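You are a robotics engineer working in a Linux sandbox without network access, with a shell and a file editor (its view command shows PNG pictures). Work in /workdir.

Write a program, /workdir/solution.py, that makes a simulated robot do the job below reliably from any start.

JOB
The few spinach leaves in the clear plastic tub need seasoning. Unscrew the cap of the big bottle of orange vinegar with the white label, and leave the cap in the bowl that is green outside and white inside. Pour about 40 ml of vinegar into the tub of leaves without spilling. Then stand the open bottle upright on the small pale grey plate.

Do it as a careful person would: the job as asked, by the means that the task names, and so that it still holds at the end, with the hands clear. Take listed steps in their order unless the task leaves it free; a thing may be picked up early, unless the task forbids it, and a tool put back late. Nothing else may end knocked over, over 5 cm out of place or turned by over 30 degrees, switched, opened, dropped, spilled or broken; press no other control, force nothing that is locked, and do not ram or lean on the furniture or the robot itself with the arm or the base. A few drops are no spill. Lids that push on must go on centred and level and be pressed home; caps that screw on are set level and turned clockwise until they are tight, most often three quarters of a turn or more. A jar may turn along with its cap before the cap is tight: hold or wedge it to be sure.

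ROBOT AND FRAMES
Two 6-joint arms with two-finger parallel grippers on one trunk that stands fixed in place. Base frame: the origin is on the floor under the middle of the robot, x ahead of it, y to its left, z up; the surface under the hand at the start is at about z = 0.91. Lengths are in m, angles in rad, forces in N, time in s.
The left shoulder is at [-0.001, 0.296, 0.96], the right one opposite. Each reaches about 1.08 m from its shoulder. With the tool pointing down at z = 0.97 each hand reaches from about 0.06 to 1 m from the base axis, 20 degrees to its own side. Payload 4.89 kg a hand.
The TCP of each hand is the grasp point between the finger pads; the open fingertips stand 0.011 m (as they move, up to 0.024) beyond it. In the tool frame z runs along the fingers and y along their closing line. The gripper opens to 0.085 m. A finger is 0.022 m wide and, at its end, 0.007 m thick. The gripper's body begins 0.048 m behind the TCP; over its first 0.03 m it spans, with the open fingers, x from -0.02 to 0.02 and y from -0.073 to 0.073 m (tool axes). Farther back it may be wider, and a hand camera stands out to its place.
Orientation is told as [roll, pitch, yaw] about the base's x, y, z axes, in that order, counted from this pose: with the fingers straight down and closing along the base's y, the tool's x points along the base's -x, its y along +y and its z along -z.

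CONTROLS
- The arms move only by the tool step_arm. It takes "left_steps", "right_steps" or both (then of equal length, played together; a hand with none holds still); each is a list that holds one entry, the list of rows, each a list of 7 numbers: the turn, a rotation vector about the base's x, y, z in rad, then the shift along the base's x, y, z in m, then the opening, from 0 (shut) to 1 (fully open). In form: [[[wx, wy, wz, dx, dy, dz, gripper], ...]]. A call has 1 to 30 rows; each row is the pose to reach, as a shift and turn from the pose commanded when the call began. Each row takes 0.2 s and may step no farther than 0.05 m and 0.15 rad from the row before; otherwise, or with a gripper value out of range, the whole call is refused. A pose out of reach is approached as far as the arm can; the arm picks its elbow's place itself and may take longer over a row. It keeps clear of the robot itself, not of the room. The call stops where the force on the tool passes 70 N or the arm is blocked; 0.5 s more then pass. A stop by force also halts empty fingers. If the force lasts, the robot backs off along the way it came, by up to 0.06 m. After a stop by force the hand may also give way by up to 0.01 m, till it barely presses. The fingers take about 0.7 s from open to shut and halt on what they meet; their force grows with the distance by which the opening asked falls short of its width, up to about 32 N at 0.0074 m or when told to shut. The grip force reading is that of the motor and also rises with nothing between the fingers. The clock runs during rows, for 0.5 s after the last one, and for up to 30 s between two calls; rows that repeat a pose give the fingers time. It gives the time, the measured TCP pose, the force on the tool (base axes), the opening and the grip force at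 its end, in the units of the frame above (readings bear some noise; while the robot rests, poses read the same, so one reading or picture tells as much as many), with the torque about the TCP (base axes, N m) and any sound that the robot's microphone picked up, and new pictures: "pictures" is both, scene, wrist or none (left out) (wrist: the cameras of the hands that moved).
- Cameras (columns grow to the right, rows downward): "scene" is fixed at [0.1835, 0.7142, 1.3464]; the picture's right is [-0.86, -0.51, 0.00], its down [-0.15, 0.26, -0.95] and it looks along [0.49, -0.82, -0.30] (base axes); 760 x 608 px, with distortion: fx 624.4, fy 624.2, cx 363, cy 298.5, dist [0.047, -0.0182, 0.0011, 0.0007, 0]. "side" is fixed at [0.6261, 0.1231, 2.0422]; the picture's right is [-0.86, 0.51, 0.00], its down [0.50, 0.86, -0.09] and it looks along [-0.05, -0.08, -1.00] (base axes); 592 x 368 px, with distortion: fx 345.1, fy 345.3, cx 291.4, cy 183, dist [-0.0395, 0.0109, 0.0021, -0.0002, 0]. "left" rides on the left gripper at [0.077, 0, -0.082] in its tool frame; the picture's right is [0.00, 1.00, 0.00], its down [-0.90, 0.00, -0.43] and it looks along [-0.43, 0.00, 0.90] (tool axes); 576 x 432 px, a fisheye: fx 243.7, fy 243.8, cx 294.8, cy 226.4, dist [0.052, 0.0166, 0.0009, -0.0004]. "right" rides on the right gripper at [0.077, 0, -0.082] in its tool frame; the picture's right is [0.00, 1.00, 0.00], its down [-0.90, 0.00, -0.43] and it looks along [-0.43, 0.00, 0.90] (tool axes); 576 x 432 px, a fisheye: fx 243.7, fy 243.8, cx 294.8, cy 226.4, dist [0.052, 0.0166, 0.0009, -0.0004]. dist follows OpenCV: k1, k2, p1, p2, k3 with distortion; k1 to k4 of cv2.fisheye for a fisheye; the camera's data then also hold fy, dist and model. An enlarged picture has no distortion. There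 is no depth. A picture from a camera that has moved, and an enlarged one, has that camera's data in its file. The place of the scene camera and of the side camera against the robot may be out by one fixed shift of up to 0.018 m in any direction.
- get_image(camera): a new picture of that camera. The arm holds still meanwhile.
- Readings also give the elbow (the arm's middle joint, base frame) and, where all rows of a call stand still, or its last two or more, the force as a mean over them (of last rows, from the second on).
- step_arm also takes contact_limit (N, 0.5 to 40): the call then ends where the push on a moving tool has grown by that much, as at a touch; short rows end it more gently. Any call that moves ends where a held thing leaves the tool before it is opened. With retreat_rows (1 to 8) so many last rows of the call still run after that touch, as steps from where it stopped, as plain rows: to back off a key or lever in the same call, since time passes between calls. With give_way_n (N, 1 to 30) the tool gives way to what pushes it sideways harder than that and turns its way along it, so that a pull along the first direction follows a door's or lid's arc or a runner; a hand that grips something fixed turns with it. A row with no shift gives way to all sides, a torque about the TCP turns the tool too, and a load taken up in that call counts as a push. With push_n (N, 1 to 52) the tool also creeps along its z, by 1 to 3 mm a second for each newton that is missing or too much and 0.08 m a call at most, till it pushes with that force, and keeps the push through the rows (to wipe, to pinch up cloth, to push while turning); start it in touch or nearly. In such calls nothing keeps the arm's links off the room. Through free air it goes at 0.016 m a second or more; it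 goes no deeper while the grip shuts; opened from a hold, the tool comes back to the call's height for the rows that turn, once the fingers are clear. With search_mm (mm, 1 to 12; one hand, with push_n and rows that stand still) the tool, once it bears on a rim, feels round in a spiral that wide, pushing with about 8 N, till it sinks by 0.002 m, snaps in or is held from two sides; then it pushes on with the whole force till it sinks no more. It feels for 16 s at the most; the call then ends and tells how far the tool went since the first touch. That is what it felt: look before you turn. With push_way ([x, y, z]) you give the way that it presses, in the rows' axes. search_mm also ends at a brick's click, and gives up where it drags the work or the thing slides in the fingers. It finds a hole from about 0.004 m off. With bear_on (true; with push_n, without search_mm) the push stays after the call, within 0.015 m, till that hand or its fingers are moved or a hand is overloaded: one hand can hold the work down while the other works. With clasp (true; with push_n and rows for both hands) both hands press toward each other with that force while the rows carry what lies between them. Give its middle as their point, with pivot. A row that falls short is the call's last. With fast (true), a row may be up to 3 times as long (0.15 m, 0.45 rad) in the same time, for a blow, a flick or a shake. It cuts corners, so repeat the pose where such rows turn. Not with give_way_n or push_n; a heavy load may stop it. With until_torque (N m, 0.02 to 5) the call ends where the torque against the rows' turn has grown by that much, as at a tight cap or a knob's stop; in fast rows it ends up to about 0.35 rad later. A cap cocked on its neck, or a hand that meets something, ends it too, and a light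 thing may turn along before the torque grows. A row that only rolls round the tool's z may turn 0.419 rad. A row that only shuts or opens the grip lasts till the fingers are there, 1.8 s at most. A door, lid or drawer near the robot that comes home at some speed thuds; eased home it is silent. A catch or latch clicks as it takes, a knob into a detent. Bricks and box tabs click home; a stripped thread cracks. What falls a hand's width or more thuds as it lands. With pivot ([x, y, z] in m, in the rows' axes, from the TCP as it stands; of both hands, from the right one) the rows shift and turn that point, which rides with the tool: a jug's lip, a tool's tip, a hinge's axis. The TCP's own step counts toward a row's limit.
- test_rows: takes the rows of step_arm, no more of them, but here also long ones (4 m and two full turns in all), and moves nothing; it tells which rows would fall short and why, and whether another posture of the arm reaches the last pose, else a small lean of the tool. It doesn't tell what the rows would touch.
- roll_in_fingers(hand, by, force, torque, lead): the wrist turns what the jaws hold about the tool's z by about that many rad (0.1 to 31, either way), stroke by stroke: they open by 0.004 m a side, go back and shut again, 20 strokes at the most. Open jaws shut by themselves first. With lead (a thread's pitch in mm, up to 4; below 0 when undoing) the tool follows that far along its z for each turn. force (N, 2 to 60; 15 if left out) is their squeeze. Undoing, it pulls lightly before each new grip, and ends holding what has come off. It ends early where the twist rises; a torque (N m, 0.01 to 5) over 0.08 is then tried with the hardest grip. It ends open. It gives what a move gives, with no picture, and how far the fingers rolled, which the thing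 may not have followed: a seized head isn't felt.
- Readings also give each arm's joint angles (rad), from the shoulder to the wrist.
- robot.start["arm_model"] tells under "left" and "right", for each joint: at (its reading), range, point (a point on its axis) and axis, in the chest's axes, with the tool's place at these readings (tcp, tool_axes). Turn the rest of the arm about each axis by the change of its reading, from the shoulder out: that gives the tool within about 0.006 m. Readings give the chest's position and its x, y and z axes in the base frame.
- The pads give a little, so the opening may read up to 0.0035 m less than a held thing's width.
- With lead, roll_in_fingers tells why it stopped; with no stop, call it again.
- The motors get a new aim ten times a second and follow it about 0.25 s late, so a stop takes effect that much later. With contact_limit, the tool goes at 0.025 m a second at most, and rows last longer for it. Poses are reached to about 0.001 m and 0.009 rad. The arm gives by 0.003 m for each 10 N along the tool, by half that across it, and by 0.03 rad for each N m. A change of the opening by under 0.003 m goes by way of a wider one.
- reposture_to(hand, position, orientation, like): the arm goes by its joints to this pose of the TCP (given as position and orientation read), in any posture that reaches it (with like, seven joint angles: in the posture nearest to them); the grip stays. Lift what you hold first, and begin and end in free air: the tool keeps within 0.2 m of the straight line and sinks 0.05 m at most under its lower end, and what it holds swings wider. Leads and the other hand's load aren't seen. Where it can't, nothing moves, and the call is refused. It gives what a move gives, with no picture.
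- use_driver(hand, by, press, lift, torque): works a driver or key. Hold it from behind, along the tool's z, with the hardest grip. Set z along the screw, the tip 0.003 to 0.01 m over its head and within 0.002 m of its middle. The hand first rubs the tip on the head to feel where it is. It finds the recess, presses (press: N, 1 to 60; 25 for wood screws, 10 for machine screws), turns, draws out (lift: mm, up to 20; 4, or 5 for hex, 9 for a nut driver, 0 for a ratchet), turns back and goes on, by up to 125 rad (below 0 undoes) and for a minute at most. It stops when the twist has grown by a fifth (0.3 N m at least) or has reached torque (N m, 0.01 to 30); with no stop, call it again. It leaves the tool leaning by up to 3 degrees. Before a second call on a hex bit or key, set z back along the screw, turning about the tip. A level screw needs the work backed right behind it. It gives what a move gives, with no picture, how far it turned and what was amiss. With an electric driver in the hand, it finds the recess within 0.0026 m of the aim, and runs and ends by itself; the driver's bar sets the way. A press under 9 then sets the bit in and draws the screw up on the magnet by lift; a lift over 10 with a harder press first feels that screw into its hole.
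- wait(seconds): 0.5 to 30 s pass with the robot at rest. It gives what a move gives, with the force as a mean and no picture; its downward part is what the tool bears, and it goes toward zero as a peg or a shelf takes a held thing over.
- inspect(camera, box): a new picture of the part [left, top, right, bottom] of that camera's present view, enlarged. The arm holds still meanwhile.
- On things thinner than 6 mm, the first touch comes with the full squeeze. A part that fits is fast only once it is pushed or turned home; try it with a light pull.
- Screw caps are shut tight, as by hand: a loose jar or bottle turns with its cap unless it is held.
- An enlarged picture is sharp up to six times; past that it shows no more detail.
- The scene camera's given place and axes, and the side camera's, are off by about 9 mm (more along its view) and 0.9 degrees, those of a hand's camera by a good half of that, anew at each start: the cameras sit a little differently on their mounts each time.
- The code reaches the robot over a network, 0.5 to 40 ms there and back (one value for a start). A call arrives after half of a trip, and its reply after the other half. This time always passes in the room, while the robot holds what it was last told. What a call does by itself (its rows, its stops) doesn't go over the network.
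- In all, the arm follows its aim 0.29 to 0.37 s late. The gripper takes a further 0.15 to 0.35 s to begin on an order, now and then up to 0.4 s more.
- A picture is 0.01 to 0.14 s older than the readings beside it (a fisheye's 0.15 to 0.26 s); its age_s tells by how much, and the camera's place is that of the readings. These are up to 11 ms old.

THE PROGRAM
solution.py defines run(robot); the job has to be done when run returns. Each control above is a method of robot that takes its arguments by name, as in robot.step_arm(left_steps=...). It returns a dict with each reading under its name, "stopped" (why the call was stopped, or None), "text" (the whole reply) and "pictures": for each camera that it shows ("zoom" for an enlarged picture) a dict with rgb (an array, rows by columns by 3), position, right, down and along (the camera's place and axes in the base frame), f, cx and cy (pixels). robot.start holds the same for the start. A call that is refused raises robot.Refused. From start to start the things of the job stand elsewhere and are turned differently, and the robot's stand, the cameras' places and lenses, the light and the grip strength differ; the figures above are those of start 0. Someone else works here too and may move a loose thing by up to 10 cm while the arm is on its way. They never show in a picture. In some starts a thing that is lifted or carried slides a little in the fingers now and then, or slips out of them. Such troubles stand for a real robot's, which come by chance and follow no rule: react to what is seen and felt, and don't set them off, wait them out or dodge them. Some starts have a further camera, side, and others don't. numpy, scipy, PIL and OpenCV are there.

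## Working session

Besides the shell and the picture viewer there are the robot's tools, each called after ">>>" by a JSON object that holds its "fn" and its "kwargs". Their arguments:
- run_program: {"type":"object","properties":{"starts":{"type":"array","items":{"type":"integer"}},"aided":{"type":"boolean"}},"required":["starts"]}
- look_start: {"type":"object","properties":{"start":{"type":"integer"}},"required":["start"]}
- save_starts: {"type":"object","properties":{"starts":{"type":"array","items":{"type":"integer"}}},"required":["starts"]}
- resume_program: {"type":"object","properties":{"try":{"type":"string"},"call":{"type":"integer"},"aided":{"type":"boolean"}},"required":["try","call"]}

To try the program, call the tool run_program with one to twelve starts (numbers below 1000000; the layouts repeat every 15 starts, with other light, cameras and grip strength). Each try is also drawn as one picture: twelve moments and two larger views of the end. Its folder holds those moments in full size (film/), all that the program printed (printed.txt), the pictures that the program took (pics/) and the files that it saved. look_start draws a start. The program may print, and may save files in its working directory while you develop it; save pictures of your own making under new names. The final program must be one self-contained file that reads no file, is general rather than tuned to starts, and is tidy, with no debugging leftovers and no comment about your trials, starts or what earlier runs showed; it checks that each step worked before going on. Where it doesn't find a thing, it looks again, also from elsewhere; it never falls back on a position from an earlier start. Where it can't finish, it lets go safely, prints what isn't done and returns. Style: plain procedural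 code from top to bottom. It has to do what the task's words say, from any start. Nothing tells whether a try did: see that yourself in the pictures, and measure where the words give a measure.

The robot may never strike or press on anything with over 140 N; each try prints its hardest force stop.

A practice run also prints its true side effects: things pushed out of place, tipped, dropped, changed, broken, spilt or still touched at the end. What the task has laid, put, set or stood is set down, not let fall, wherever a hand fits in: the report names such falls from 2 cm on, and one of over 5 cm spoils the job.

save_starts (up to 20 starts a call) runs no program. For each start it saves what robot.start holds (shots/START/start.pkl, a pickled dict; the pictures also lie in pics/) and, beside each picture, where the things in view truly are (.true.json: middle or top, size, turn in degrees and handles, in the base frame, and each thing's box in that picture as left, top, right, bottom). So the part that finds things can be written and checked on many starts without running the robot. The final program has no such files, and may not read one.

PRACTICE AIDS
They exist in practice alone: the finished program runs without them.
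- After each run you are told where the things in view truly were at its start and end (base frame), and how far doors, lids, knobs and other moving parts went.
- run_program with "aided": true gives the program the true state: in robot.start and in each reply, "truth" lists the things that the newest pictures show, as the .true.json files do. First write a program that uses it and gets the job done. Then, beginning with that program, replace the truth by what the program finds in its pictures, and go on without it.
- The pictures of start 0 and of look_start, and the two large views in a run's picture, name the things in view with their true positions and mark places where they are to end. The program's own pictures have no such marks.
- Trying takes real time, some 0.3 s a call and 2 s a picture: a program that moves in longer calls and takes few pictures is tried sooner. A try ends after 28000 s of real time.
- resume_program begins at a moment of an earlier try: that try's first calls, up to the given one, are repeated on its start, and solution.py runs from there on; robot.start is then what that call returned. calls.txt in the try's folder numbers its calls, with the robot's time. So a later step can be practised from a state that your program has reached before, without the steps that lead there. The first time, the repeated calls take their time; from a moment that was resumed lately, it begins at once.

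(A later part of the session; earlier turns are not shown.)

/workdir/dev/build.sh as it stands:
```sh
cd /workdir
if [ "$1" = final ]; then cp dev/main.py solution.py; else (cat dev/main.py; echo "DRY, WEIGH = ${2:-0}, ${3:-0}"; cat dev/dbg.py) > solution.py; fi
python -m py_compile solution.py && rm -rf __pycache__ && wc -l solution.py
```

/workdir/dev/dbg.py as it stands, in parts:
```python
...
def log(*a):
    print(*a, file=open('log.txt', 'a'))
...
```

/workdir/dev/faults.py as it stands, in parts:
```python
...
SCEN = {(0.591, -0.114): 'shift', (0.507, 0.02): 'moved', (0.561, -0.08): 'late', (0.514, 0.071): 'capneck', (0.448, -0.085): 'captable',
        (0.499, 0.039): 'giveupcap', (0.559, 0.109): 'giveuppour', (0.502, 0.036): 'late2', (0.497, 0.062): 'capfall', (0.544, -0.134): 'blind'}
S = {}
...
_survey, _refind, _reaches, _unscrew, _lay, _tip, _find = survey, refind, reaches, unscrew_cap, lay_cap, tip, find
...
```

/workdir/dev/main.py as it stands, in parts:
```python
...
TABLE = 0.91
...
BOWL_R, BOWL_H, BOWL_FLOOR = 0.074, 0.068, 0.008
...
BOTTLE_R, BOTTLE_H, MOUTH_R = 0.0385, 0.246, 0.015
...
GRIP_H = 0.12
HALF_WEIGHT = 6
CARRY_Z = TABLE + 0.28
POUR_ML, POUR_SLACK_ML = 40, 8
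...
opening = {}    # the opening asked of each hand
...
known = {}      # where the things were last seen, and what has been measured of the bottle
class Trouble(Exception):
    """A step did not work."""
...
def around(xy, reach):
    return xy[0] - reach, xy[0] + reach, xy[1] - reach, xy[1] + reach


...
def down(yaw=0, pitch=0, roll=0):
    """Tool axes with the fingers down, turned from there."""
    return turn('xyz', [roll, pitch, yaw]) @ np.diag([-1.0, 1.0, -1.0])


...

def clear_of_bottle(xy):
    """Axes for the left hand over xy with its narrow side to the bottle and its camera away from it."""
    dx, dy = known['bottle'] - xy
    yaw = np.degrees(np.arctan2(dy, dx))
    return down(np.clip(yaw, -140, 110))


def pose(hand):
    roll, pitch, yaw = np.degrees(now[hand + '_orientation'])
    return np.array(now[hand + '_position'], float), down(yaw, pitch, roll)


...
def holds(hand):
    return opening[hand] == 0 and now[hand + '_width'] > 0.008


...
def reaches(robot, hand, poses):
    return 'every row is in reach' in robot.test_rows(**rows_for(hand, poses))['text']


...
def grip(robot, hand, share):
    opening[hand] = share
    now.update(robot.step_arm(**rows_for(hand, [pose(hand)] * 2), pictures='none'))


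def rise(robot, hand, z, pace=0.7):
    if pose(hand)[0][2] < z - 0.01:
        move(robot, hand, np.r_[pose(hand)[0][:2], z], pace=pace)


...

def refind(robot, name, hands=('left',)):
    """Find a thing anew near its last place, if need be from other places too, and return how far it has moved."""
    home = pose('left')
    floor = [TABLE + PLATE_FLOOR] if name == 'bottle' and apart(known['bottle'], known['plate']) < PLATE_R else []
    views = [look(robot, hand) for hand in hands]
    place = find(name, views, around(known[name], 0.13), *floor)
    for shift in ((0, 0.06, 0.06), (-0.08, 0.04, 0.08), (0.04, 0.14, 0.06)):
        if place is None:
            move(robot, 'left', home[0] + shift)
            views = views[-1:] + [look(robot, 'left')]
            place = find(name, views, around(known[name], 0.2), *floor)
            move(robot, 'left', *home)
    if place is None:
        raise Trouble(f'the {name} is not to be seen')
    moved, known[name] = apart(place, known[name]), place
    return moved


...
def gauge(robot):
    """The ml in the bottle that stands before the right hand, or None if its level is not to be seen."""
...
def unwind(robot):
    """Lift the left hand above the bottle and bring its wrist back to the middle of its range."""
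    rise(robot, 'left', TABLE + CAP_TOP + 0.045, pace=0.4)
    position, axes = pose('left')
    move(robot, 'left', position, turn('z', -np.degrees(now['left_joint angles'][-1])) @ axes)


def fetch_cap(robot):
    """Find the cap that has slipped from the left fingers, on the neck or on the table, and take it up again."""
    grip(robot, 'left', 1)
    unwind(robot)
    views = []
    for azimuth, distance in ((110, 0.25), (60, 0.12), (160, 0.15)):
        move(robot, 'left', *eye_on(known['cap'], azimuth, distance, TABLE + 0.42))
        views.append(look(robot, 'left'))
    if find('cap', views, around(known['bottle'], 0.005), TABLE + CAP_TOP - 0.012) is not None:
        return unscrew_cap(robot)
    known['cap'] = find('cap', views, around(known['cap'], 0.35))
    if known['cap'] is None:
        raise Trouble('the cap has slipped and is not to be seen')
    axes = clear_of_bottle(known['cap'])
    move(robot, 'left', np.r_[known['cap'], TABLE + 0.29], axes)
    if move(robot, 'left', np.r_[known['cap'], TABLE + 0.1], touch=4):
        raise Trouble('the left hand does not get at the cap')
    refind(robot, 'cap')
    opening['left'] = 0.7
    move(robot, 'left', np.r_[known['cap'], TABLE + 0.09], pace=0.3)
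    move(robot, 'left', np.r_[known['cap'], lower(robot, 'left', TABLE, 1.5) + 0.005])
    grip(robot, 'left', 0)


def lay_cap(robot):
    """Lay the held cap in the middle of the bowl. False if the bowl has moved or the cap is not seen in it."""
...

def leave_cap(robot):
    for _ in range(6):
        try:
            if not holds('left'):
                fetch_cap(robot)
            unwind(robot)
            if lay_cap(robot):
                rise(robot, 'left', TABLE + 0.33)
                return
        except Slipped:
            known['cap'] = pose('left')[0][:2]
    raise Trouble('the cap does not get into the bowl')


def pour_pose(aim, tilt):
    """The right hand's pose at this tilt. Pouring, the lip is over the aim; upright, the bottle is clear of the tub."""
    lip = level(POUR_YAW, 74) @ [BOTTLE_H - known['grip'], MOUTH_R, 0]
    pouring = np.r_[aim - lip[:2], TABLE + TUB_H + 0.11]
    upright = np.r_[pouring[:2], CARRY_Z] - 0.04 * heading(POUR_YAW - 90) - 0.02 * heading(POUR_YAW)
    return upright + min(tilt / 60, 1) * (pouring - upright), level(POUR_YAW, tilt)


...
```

View /workdir/dev/v.png

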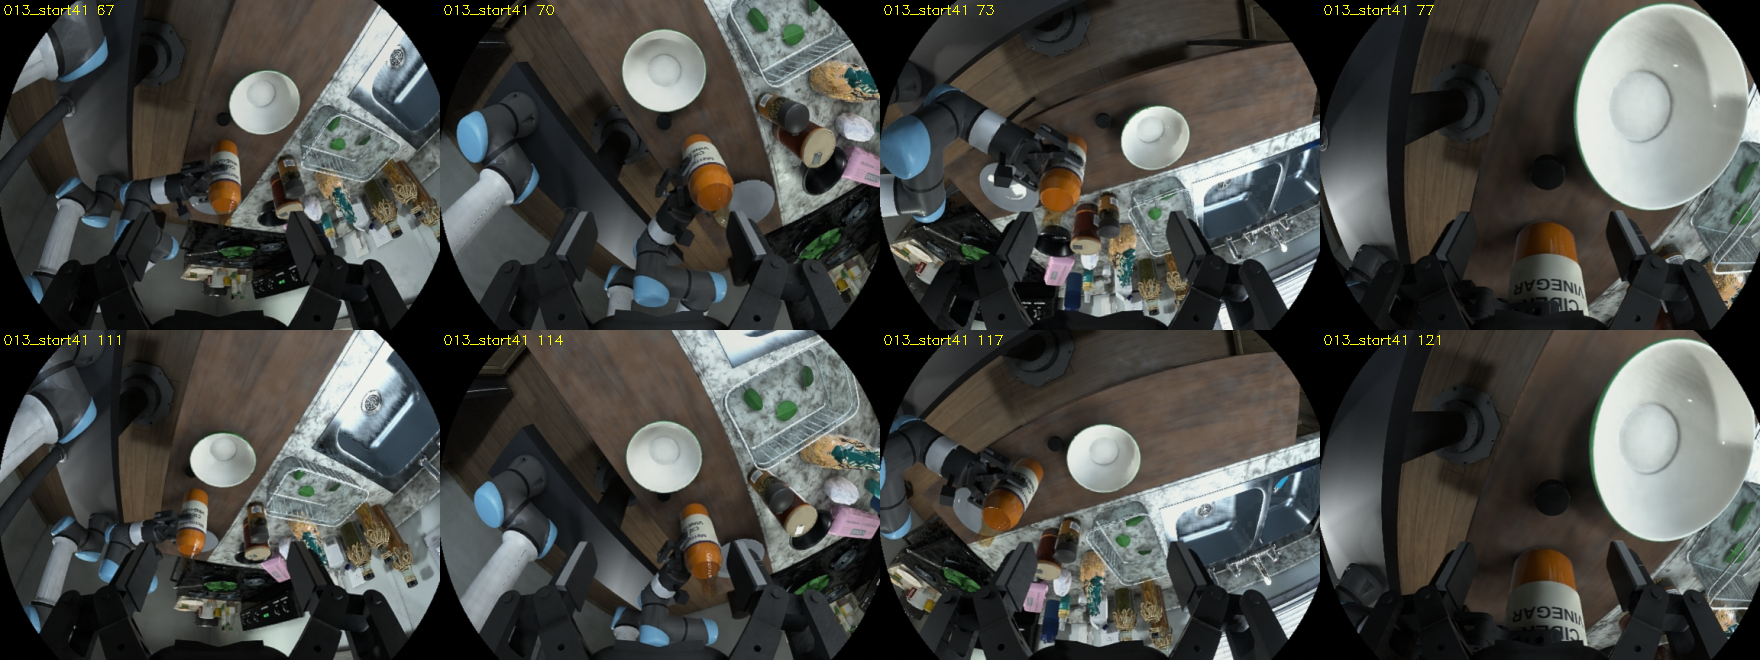

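```bash
cd /workdir; python - <<'E'
s=open('dev/main.py').read()
def rep(a,b,n=1):
    global s
    assert s.count(a)==n,(s.count(a),a)
    s=s.replace(a,b)
def between(a,b,new):
    global s
    i=s.index(a); j=s.index(b,i)
    s=s[:i]+new+s[j:]
between("def clear_of_bottle(","def pose(",'''def clear_axes(xy):
    """Axes for the left hand low over xy that keep its body and camera off the bottle and its fingers off the bowl's rim."""
    yaws = np.arange(-140, 111, 5)
    parts = np.array([(0.1, 0), (0, 0.073), (0, -0.073), (0, 0.04), (0, -0.04)])
    spots = np.array([xy + parts @ down(yaw)[:2, :2].T for yaw in yaws])
    body = np.linalg.norm(spots[:, :3] - known['bottle'], axis=2) - BOTTLE_R
    fingers = np.abs(np.linalg.norm(spots[:, 3:] - known['bowl'], axis=2) - BOWL_R)
    return down(yaws[np.exp(-np.c_[body, fingers] / 0.02).sum(1).argmin()])


''')
s=s.replace('clear_of_bottle(','clear_axes(')
rep("def refind(robot, name, hands=('left',)):","def refind(robot, name, hands=('left',), reach=0.13):")
rep("around(known[name], 0.13), *floor)","around(known[name], reach), *floor)")
rep("around(known[name], 0.2), *floor)","around(known[name], 1.5 * reach), *floor)")
rep('''    for shift in ((0, 0.06, 0.06), (-0.08, 0.04, 0.08), (0.04, 0.14, 0.06)):
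        if place is None:
''','''    for shift in ((0, 0.06, 0.06), (-0.08, 0.04, 0.08), (-0.03, 0.14, 0.03), (-0.12, 0.1, 0.02)):
        if place is None and reaches(robot, 'left', [(home[0] + shift, home[1])]):
''')
rep("    refind(robot, 'cap')\n    opening['left'] = 0.7\n","    refind(robot, 'cap', reach=0.025)\n    opening['left'] = 0.65\n")
between("def leave_cap(","def pour_pose(",'''def leave_cap(robot):
    """Bring the cap into the bowl, taking it up again if it slips."""
    for _ in range(8):
        try:
            if not holds('left'):
                fetch_cap(robot)
                continue
            unwind(robot)
            if lay_cap(robot):
                rise(robot, 'left', TABLE + 0.33)
                return
        except Slipped:
            known['cap'] = pose('left')[0][:2]
    raise Trouble('the cap does not get into the bowl')


''')
open('dev/main.py','w').write(s)
f=open('dev/faults.py').read()
f=f.replace('clear_of_bottle','clear_axes').replace("def refind(robot, name, hands=('left',)):\n    m = _refind(robot, name, hands)","def refind(robot, name, hands=('left',), reach=0.13):\n    m = _refind(robot, name, hands, reach)")
f=f.replace("(0.544, -0.134): 'blind'}","(0.544, -0.134): 'blind', (0.553, -0.062): 'capfall'}")
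open('dev/faults.py','w').write(f)
import sys; sys.path.insert(0,'dev'); import main as M, numpy as np
for bo,bw in (((0.591,-0.114),(0.603,0.192)),((0.497,0.062),(0.517,0.257)),((0.448,0.2),(0.603,0.35))):
    M.known.update(bottle=np.array(bo),bowl=np.array(bw)); a=M.clear_axes(np.array(bw)); print(np.degrees(np.arctan2(-a[1,0],-a[0,0])), np.degrees(np.arctan2(bo[1]-bw[1],bo[0]-bw[0])))
E
sh dev/build.sh dev 1 0; cat dev/faults.py >> solution.py; python -m py_compile solution.py; rm -rf __pycache__
```

```text
-89.99999999999999 -92.24574256589507
-95.0 -95.85601358542897
-135.0 -135.9391909457356
1013 solution.py
```

>>> {"fn": "run_program", "kwargs": {"starts": [41,42,43], "aided": true}}

```text
start 41: the program ran to its end; ended at 267 s after 159 calls; force stops 0; side effects: none; picture: runs/014_start41/film.png
truly, at the start (base frame, m): cider vinegar bottle middle [0.497, 0.062, 1.033], turned -69.0 degrees; cereal bowl middle [0.517, 0.257, 0.944], turned -70.0 degrees; clear salad tub middle [0.817, 0.24, 0.952], turned 5.0 degrees; side plate middle [0.547, -0.18, 0.92], turned 6.0 degrees; lid middle [0.497, 0.062, 1.152], turned -69.0 degrees; salt canister spout middle [0.722, -0.014, 1.047], turned to -0.0 degrees (shut 0.0, open 60.0); seasoning jar flip lid middle [0.693, 0.087, 1.04], turned to -0.0 degrees (shut 0.0, open 150.0)
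truly, at the end (base frame, m): cider vinegar bottle middle [0.554, -0.179, 1.039], turned -111.0 degrees; cereal bowl middle [0.519, 0.256, 0.944], turned -69.0 degrees; clear salad tub middle [0.817, 0.24, 0.952], turned 5.0 degrees; side plate middle [0.547, -0.18, 0.92], turned 6.0 degrees; seasoning jar flip lid middle [0.693, 0.087, 1.04], turned to -0.0 degrees (shut 0.0, open 150.0); salt canister spout middle [0.722, -0.014, 1.047], turned to -0.0 degrees (shut 0.0, open 60.0); salt canister middle [0.73, 0.005, 0.979], turned -24.0 degrees; table fork middle [0.782, -0.132, 0.956], turned -50.0 degrees; seasoning jar middle [0.693, 0.088, 0.973], turned -20.0 degrees; black plastic bowl middle [0.807, -0.162, 0.939], turned -90.0 degrees; lid middle [0.521, 0.257, 0.925], turned 13.0 degrees
truly, parts that move: salt canister spout turns from 0 (shut) to 60 (open) degrees: -0 at the start, -0 to -0 on the way, -0 at the end; seasoning jar flip lid turns from 0 (shut) to 150 (open) degrees: -0 at the start, -0 to -0 on the way, -0 at the end; tap spout turns from 0 (shut) to -65 (open) degrees: 0 at the start, 0 to 0 on the way, 0 at the end
scenario capfall
gauge 770.8; INJECT cap 60; SOUND 62 grip<lay_cap<leave_cap ['heard: thud']
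CALL fetch_cap 62
LOW cap 73 -0.00 [  -1.1 -136.4]
weight 1000; weight 960; Poured about 40 ml.
SLID bottle 140 refind<refind<stand_bottle [-4.3  0.   0.3] 5
Done.

start 42: the program ran to its end; ended at 274 s after 209 calls; force stops 0; side effects: none; picture: runs/014_start42/film.png
truly, at the start (base frame, m): cider vinegar bottle middle [0.544, -0.134, 1.033], turned -171.0 degrees; cereal bowl middle [0.596, 0.203, 0.944], turned 39.0 degrees; clear salad tub middle [0.917, 0.19, 0.952], turned 5.0 degrees; side plate middle [0.627, -0.305, 0.92], turned -86.0 degrees; lid middle [0.544, -0.134, 1.152], turned -171.0 degrees
truly, at the end (base frame, m): cider vinegar bottle middle [0.627, -0.307, 1.039], turned 170.0 degrees; cereal bowl middle [0.598, 0.202, 0.944], turned 40.0 degrees; clear salad tub middle [0.917, 0.19, 0.952], turned 5.0 degrees; side plate middle [0.627, -0.305, 0.92], turned -86.0 degrees; salt canister spout middle [0.822, -0.064, 1.047], turned to -0.0 degrees (shut 0.0, open 60.0); seasoning jar flip lid middle [0.793, 0.037, 1.04], turned to -0.0 degrees (shut 0.0, open 150.0); seasoning jar middle [0.793, 0.038, 0.973], turned -20.0 degrees; table fork middle [0.882, -0.182, 0.956], turned -50.0 degrees; salt canister middle [0.83, -0.045, 0.979], turned -24.0 degrees; black plastic bowl middle [0.907, -0.212, 0.939], turned -90.0 degrees; lid middle [0.599, 0.2, 0.925], turned -91.0 degrees; spinach leaf middle [0.843, -0.58, 0.977], turned -42.0 degrees
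truly, parts that move: seasoning jar flip lid turns from 0 (shut) to 150 (open) degrees: -0 at the start, -0 to -0 on the way, -0 at the end; salt canister spout turns from 0 (shut) to 60 (open) degrees: -0 at the start, -0 to -0 on the way, -0 at the end; tap spout turns from 0 (shut) to -65 (open) degrees: 0 at the start, 0 to 0 on the way, 0 at the end
scenario blind
gauge 774.1; weight 1000; weight 960; Poured about 40 ml.
Done.

start 43: the program ran to its end; ended at 276 s after 159 calls; force stops 0; side effects: none; picture: runs/014_start43/film.png
truly, at the start (base frame, m): cider vinegar bottle middle [0.553, -0.062, 1.033], turned 37.0 degrees; cereal bowl middle [0.536, 0.336, 0.944], turned -52.0 degrees; clear salad tub middle [0.913, 0.254, 0.952], turned -177.0 degrees; side plate middle [0.608, -0.285, 0.92], turned -141.0 degrees; lid middle [0.553, -0.062, 1.152], turned 37.0 degrees
truly, at the end (base frame, m): cider vinegar bottle middle [0.6, -0.285, 1.039], turned 22.0 degrees; cereal bowl middle [0.536, 0.336, 0.944], turned -52.0 degrees; clear salad tub middle [0.913, 0.254, 0.952], turned -177.0 degrees; side plate middle [0.608, -0.285, 0.92], turned -141.0 degrees; salt canister spout middle [0.772, -0.014, 1.047], turned to -0.0 degrees (shut 0.0, open 60.0); seasoning jar flip lid middle [0.743, 0.087, 1.04], turned to -0.0 degrees (shut 0.0, open 150.0); table fork middle [0.832, -0.132, 0.956], turned -50.0 degrees; seasoning jar middle [0.743, 0.088, 0.973], turned -20.0 degrees; salt canister middle [0.78, 0.005, 0.979], turned -24.0 degrees; black plastic bowl middle [0.857, -0.162, 0.939], turned -90.0 degrees; spinach leaf middle [0.8, -0.523, 0.964], turned 161.0 degrees; spinach leaf middle [0.793, -0.53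, 0.977], turned -42.0 degrees; spinach leaf middle [0.817, -0.509, 0.973], turned 107.0 degrees; spinach leaf middle [0.789, -0.54, 0.971], turned -47.0 degrees; spinach leaf middle [0.818, -0.515, 0.975], turned 104.0 degrees; spinach leaf middle [0.772, -0.567, 0.979], turned 10.0 degrees
truly, parts that move: seasoning jar flip lid turns from 0 (shut) to 150 (open) degrees: -0 at the start, -0 to -0 on the way, -0 at the end; salt canister spout turns from 0 (shut) to 60 (open) degrees: -0 at the start, -0 to -0 on the way, -0 at the end; tap spout turns from 0 (shut) to -65 (open) degrees: 0 at the start, 0 to 0 on the way, 0 at the end
scenario capfall
gauge 772.9; INJECT cap 60; SOUND 62 grip<lay_cap<leave_cap ['heard: thud']
CALL fetch_cap 62
LOW cap 73 -0.00 [  15.3 -236.2]
SLID bottle 119 close_up<check_grip<carry<poise<pour [-2.7 -0.2 -0.8] 0
weight 1000; weight 960; Poured about 40 ml.
Done.
```

```bash
cd /workdir; python - <<'E'
import glob,re,numpy as np
B=[];S=[];G=[];F={}
for f in glob.glob('runs/01[1-4]_*/log.txt'):
    L=open(f).read()
    for m in re.finditer(r'find_band \[([^\]]*)\]\n\s+find_surface \[([^\]]*)\]\n\s+GAUGE (\S+)',L):
        if m[3]!='None': B.append(float(m[1].split()[1])); S.append(float(m[2].split()[1]))
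    for m in re.finditer(r'in hand bottle \[([^\]]*)\] (\d+)\n\s+find_band \[([^\]]*)\]',L):
        if float(m[1].split()[0])>-0.003: G.append(float(m[3].split()[1]))
    for m in re.finditer(r'FIND (\w+) (\d+) .* score (\S+) err \[([^\]]*)\]',L):
        F.setdefault((m[1],int(m[2])>5),[]).append((float(m[3]),np.hypot(*map(float,m[4].split()))))
print(np.sort(B)[:5],np.sort(S)[:5],np.sort(G)[:5])
for k,v in F.items(): v=np.array(v); print(k,len(v),np.sort(v[:,0])[:5],np.sort(v[:,1])[-4:].round(1))
E
sed -n '/^def snap/,$p' dev/main.py | sed -n '1,215p'
```

```text
[0.2141 0.2149 0.2218 0.2242 0.2285] [0.1907 0.2607 0.2736 0.2835 0.3242] [0.0942 0.0969 0.104  0.1084 0.1194]
('bottle', True) 25 [0.33 0.33 0.33 0.35 0.36] [1.3 1.4 1.5 2.1]
('bowl', True) 25 [0.75 0.79 0.79 0.81 0.81] [3.6 3.6 3.6 3.6]
('plate', True) 25 [0.58 0.59 0.73 0.73 0.75] [2.2 2.2 2.2 2.2]
('tub', True) 25 [0.35 0.35 0.37 0.37 0.39] [6.7 7.8 7.8 9.2]
('bottle', False) 282 [0.25 0.26 0.27 0.28 0.28] [3.6 3.7 3.7 3.7]
('bowl', False) 75 [0.53 0.54 0.56 0.64 0.7 ] [3.6 3.6 4.1 4.5]
('cap', False) 40 [-0. -0. -0. -0. -0.] [136.4 136.5 159.8 236.7]
('tub', False) 88 [0.42 0.43 0.43 0.43 0.45] [ 7.8  7.8  7.8 15.1]
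('plate', False) 69 [0.44 0.51 0.51 0.53 0.53] [3.2 3.6 3.6 3.6]
def snap(robot, hand):
    rest(robot)
    return view_of(robot.get_image(camera=hand)['pictures'][hand], hand)


def look(robot, hand):
    return remounted(snap(robot, hand), mounts)


def refind(robot, name, hands=('left',), reach=0.13):
    """Find a thing anew near its last place, if need be from other places too, and return how far it has moved."""
    home = pose('left')
    floor = [TABLE + PLATE_FLOOR] if name == 'bottle' and apart(known['bottle'], known['plate']) < PLATE_R else []
    views = [look(robot, hand) for hand in hands]
    place = find(name, views, around(known[name], reach), *floor)
    for shift in ((0, 0.06, 0.06), (-0.08, 0.04, 0.08), (-0.03, 0.14, 0.03), (-0.12, 0.1, 0.02)):
        if place is None and reaches(robot, 'left', [(home[0] + shift, home[1])]):
            move(robot, 'left', home[0] + shift)
            views = views[-1:] + [look(robot, 'left')]
            place = find(name, views, around(known[name], 1.5 * reach), *floor)
            move(robot, 'left', *home)
    if place is None:
        raise Trouble(f'the {name} is not to be seen')
    moved, known[name] = apart(place, known[name]), place
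    return moved


def close_up(robot, box):
    rest(robot)
    return remounted(view_of(robot.inspect(camera='right', box=box)['pictures']['zoom'], 'right'), mounts)


def gauge(robot):
    """The ml in the bottle that stands before the right hand, or None if its level is not to be seen."""
    view = close_up(robot, [220, 30, 370, 180])
    middle = np.r_[known['bottle'], TABLE + GRIP_H]
    above, band_score = find_band(view, middle, UP)
    height, score = find_surface(view, middle - above * UP)
    return millilitres(height) if min(band_score, score) > 0.1 else None


def check_grip(robot):
    """Measure where the right fingers are on the bottle, which must not have slid far."""
    view = close_up(robot, [160, 110, 430, 380])
    position, axes = pose('right')
    known['grip'], score = find_band(view, position, axes[:, 0])
    if score < 0.05 or known['grip'] > GRIP_H + 0.014:
        raise Slipped('the bottle has slid in the fingers')


def watch_tub(robot):
    """Take the left hand to where it sees the tub and is out of the bottle's way."""
    move(robot, 'left', *eye_on(known['tub'], 110, 0.29, TABLE + 0.36))


# ---------------------------------------------------------------------------------------------------------- the job

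def survey(robot):
    """Look over the worktop with both hand cameras, calibrate them and find the four things."""
    stations = (('left', (0.45, 0.28, 0.39), down(55)), ('right', (0.45, -0.22, 0.39), down(55)),
                ('left', (0.55, 0.32, 0.37), down(0, -28)), ('right', (0.55, -0.15, 0.39), down(0, -28)),
                ('right', (0.55, -0.30, 0.37), down(-55)), ('left', (0.60, 0.20, 0.37), down(-55)),
                ('left', (0.55, 0.30, 0.39), down(0, 20, -25)), ('right', (0.52, -0.25, 0.39), down(0, 20, 25)))
    views = [view_of(robot.start['pictures'][hand], hand) for hand in ('left', 'right')]
    missing = ['bottle', 'bowl', 'plate', 'tub']
    for shift in ((0, 0, 0), (0.03, 0.09, -0.02), (-0.05, -0.08, 0.03)):
        for hand, position, axes in stations:
            move(robot, hand, np.add(position, shift) + TABLE * UP, axes)
            views.append(snap(robot, hand))
        mounts.update(calibrate(views) or {})
        if mounts:
            views = [remounted(view, mounts) for view in views]
            known.update({name: find(name, views, WORKTOP) for name in missing})
            missing = [name for name in missing if known[name] is None]
        if not missing:
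            return
        views = []
    raise Trouble('not found: ' + ', '.join(missing))


def close_in(robot, axes):
    """Bring the open right hand down behind the bottle and round it. False if the bottle is not where it was.

    At the lowest stop the camera is just below the vinegar's surface; there the bottle's contents are gauged.
    """
    both = ('right', 'left')
    for back, up, touch, hands, slack in ((0.12, 0.17, None, both, 0.015), (0.11, -0.025, 4, both, 0.015),
                                          (0.07, 0, 3, both, 0.004), (0, 0, 3, ('left',), 0.005)):
        start = pose('right')[0]
        goal = np.r_[known['bottle'], TABLE + GRIP_H + up] - back * axes[:, 2]
        good = not move(robot, 'right', goal, axes, 0.5 if touch else 1, touch) and refind(robot, 'bottle', hands) < slack
        if good and up < 0 and not known.get('ml'):
            good = known['ml'] = gauge(robot)
        if not good:
            move(robot, 'right', start)
            return False
    return True


def release_bottle(robot):
    position, axes = pose('right')
    known['bottle'] = position[:2]
    grip(robot, 'right', 1)
    move(robot, 'right', position - 0.11 * axes[:, 2], pace=0.45)


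def take_bottle(robot):
    """Take hold of the standing bottle from the side, with the left camera watching."""
    for swerve in (0, 0, -8, 8, -16):
        rise(robot, 'right', TABLE + 0.29)
        move(robot, 'left', *eye_on(known['bottle'], 110, 0.25, TABLE + 0.42))
        refind(robot, 'bottle', ('right', 'left'))
        if close_in(robot, level(side_yaw(known['bottle']) + swerve)):
            grip(robot, 'right', 0)
            position, axes = pose('right')
            if abs(now['right_width'] - 2 * BOTTLE_R) < 0.006:
                way = axes[:2, 2]
                known['bottle'] = position[:2] + (known['bottle'] - position[:2]) @ way * way
                known['grip'] = position[2] - TABLE
                return
            release_bottle(robot)
    raise Trouble('the right hand got no hold of the bottle')


def set_down(robot):
    """Lower the bottle by feel until it stands, however it hangs in the fingers, and let go of it."""
    if holds('right') and upward_force(robot, 'right') < -HALF_WEIGHT:
        lower(robot, 'right', TABLE + GRIP_H - 0.02, HALF_WEIGHT)
    release_bottle(robot)


def put_back(robot):
    """Stand the bottle where it stood last."""
    position, axes = pose('right')
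    if holds('right') and apart(position, known['bottle']) > 0.02:
        move(robot, 'right', np.r_[position[:2], CARRY_Z], level(np.degrees(np.arctan2(axes[1, 2], axes[0, 2]))), pace=0.7)
        move(robot, 'right', np.r_[known['bottle'], CARRY_Z + 0.03], level(side_yaw(known['bottle'])), pace=0.55)
    set_down(robot)


def lift(robot):
    """Raise the bottle slowly and by feel, so that the hand stops as soon as the weight leaves it."""
    position = pose('right')[0]
    move(robot, 'right', position + 0.008 * UP, pace=0.1)
    for _ in range(5):
        if upward_force(robot, 'right') > -HALF_WEIGHT:
            break
        stopped = move(robot, 'right', np.r_[position[:2], CARRY_Z], touch=HALF_WEIGHT)
        check_grip(robot)
        if not stopped:
            return
    raise Slipped('the bottle does not come up with the hand')


def carry(robot, position, axes, check=True):
    """Take the bottle upright to this pose. If it slips, stand it down and take a new grip."""
    for _ in range(25):
        if not holds('right'):
            take_bottle(robot)
        watch_tub(robot)
        try:
            if pose('right')[0][2] < CARRY_Z - 0.01:
                lift(robot)
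            move(robot, 'right', position, axes, pace=0.6)
            if check:
                check_grip(robot)
            return
        except Slipped:
            put_back(robot)
    raise Trouble('the bottle does not stay in the fingers')


def hold_bottle(robot):
    """Hold the bottle with the right hand, standing where the left hand reaches its cap."""
    watch_tub(robot)
    move(robot, 'right', np.array([0.42, -0.28, TABLE + 0.39]), down())
    yaw = side_yaw(known['bottle'])
    now.update(robot.reposture_to(hand='right', position=(np.r_[known['bottle'], TABLE + 0.36] - 0.16 * heading(yaw)).tolist(),
                                  orientation=np.radians([0, 90, yaw - 180]).tolist(), like=[0.5, 0, 0, 2.2, 0.68, -1.6, 0]))
    take_bottle(robot)
    for share in np.arange(0, 1, 0.1):
        xy = known['bottle'] + share * (known['bowl'] - known['bottle'])
        free = apart(xy, known['plate']) > PLATE_R + 0.05 and apart(xy, known['bowl']) > BOWL_R + 0.1
        if (free or not share) and reaches(robot, 'left', [(np.r_[xy, TABLE + CAP_TOP + 0.06], down())]):
            if share:
                carry(robot, np.r_[xy, CARRY_Z], level(side_yaw(xy)))
                known['bottle'] = xy
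                put_back(robot)
                take_bottle(robot)
            return
    raise Trouble('the left hand does not reach the cap')


def unscrew_cap(robot):
    """Turn the cap off with the left hand and lift it clear of the neck."""
    cap = np.r_[known['bottle'], TABLE + CAP_TOP + 0.006]
    opening['left'] = 0.7
    move(robot, 'left', cap + 0.04 * UP, down())
    if move(robot, 'left', cap, pace=0.3, touch=4):
        raise Trouble('the left fingers do not get round the cap')
    for _ in range(4):
        grip(robot, 'left', 0)
        if abs(now['left_width'] - 2 * CAP_R) > 0.005:
            raise Trouble('the left fingers are not on the cap')
        now.update(robot.roll_in_fingers(hand='left', by=-12, force=30, torque=2.0, lead=-3))
        if 'come off' in (now['stopped'] or ''):
            known['cap'] = known['bottle']
            return
    raise Trouble('the cap does not come off')


def unwind(robot):
    """Lift the left hand above the bottle and bring its wrist back to the middle of its range."""
    rise(robot, 'left', TABLE + CAP_TOP + 0.045, pace=0.4)
    position, axes = pose('left')
```

```bash
cd /workdir; python - <<'E'
s=open('dev/main.py').read()
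def rep(a,b,n=1):
    global s
    assert s.count(a)==n,(s.count(a),a)
    s=s.replace(a,b)
rep('"""Turn the cap off with the left hand and lift it clear of the neck."""','"""Turn the cap off its thread with the left hand, which keeps hold of it."""')
rep('''"""Take the bottle upright to this pose. If it slips, stand it down and take a new grip."""''',
    '''"""Take the bottle upright to this pose and check the grip there. If it slips, stand it down and grip it anew."""''')
rep("HALF_WEIGHT = 6\n","HALF_WEIGHT = 6     # of the bottle: above this load a hand counts as bearing it\n")
rep('''        if good and up < 0 and not known.get('ml'):
            good = known['ml'] = gauge(robot)
''','''        if good and up < 0 and known.get('ml') is None:
            known['ml'] = gauge(robot)
            good = known['ml'] is not None
''')
open('dev/main.py','w').write(s)
E
sh dev/build.sh final; python -m pyflakes solution.py 2>&1 | head; awk 'length>130' solution.py | wc -l; grep -nE "print|open\(|truth|pickle" solution.py
```

```text
936 solution.py
python3.13: No module named pyflakes
2
873:                print(f'Poured about {poured:.0f} ml.')
919:            print(f'While letting go: {trouble}.')
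934:            print(f'Stopped because {trouble}. Not done: ' + '; '.join(text for _, text in steps[done:]) + '.')
936:    print('Done.')
```

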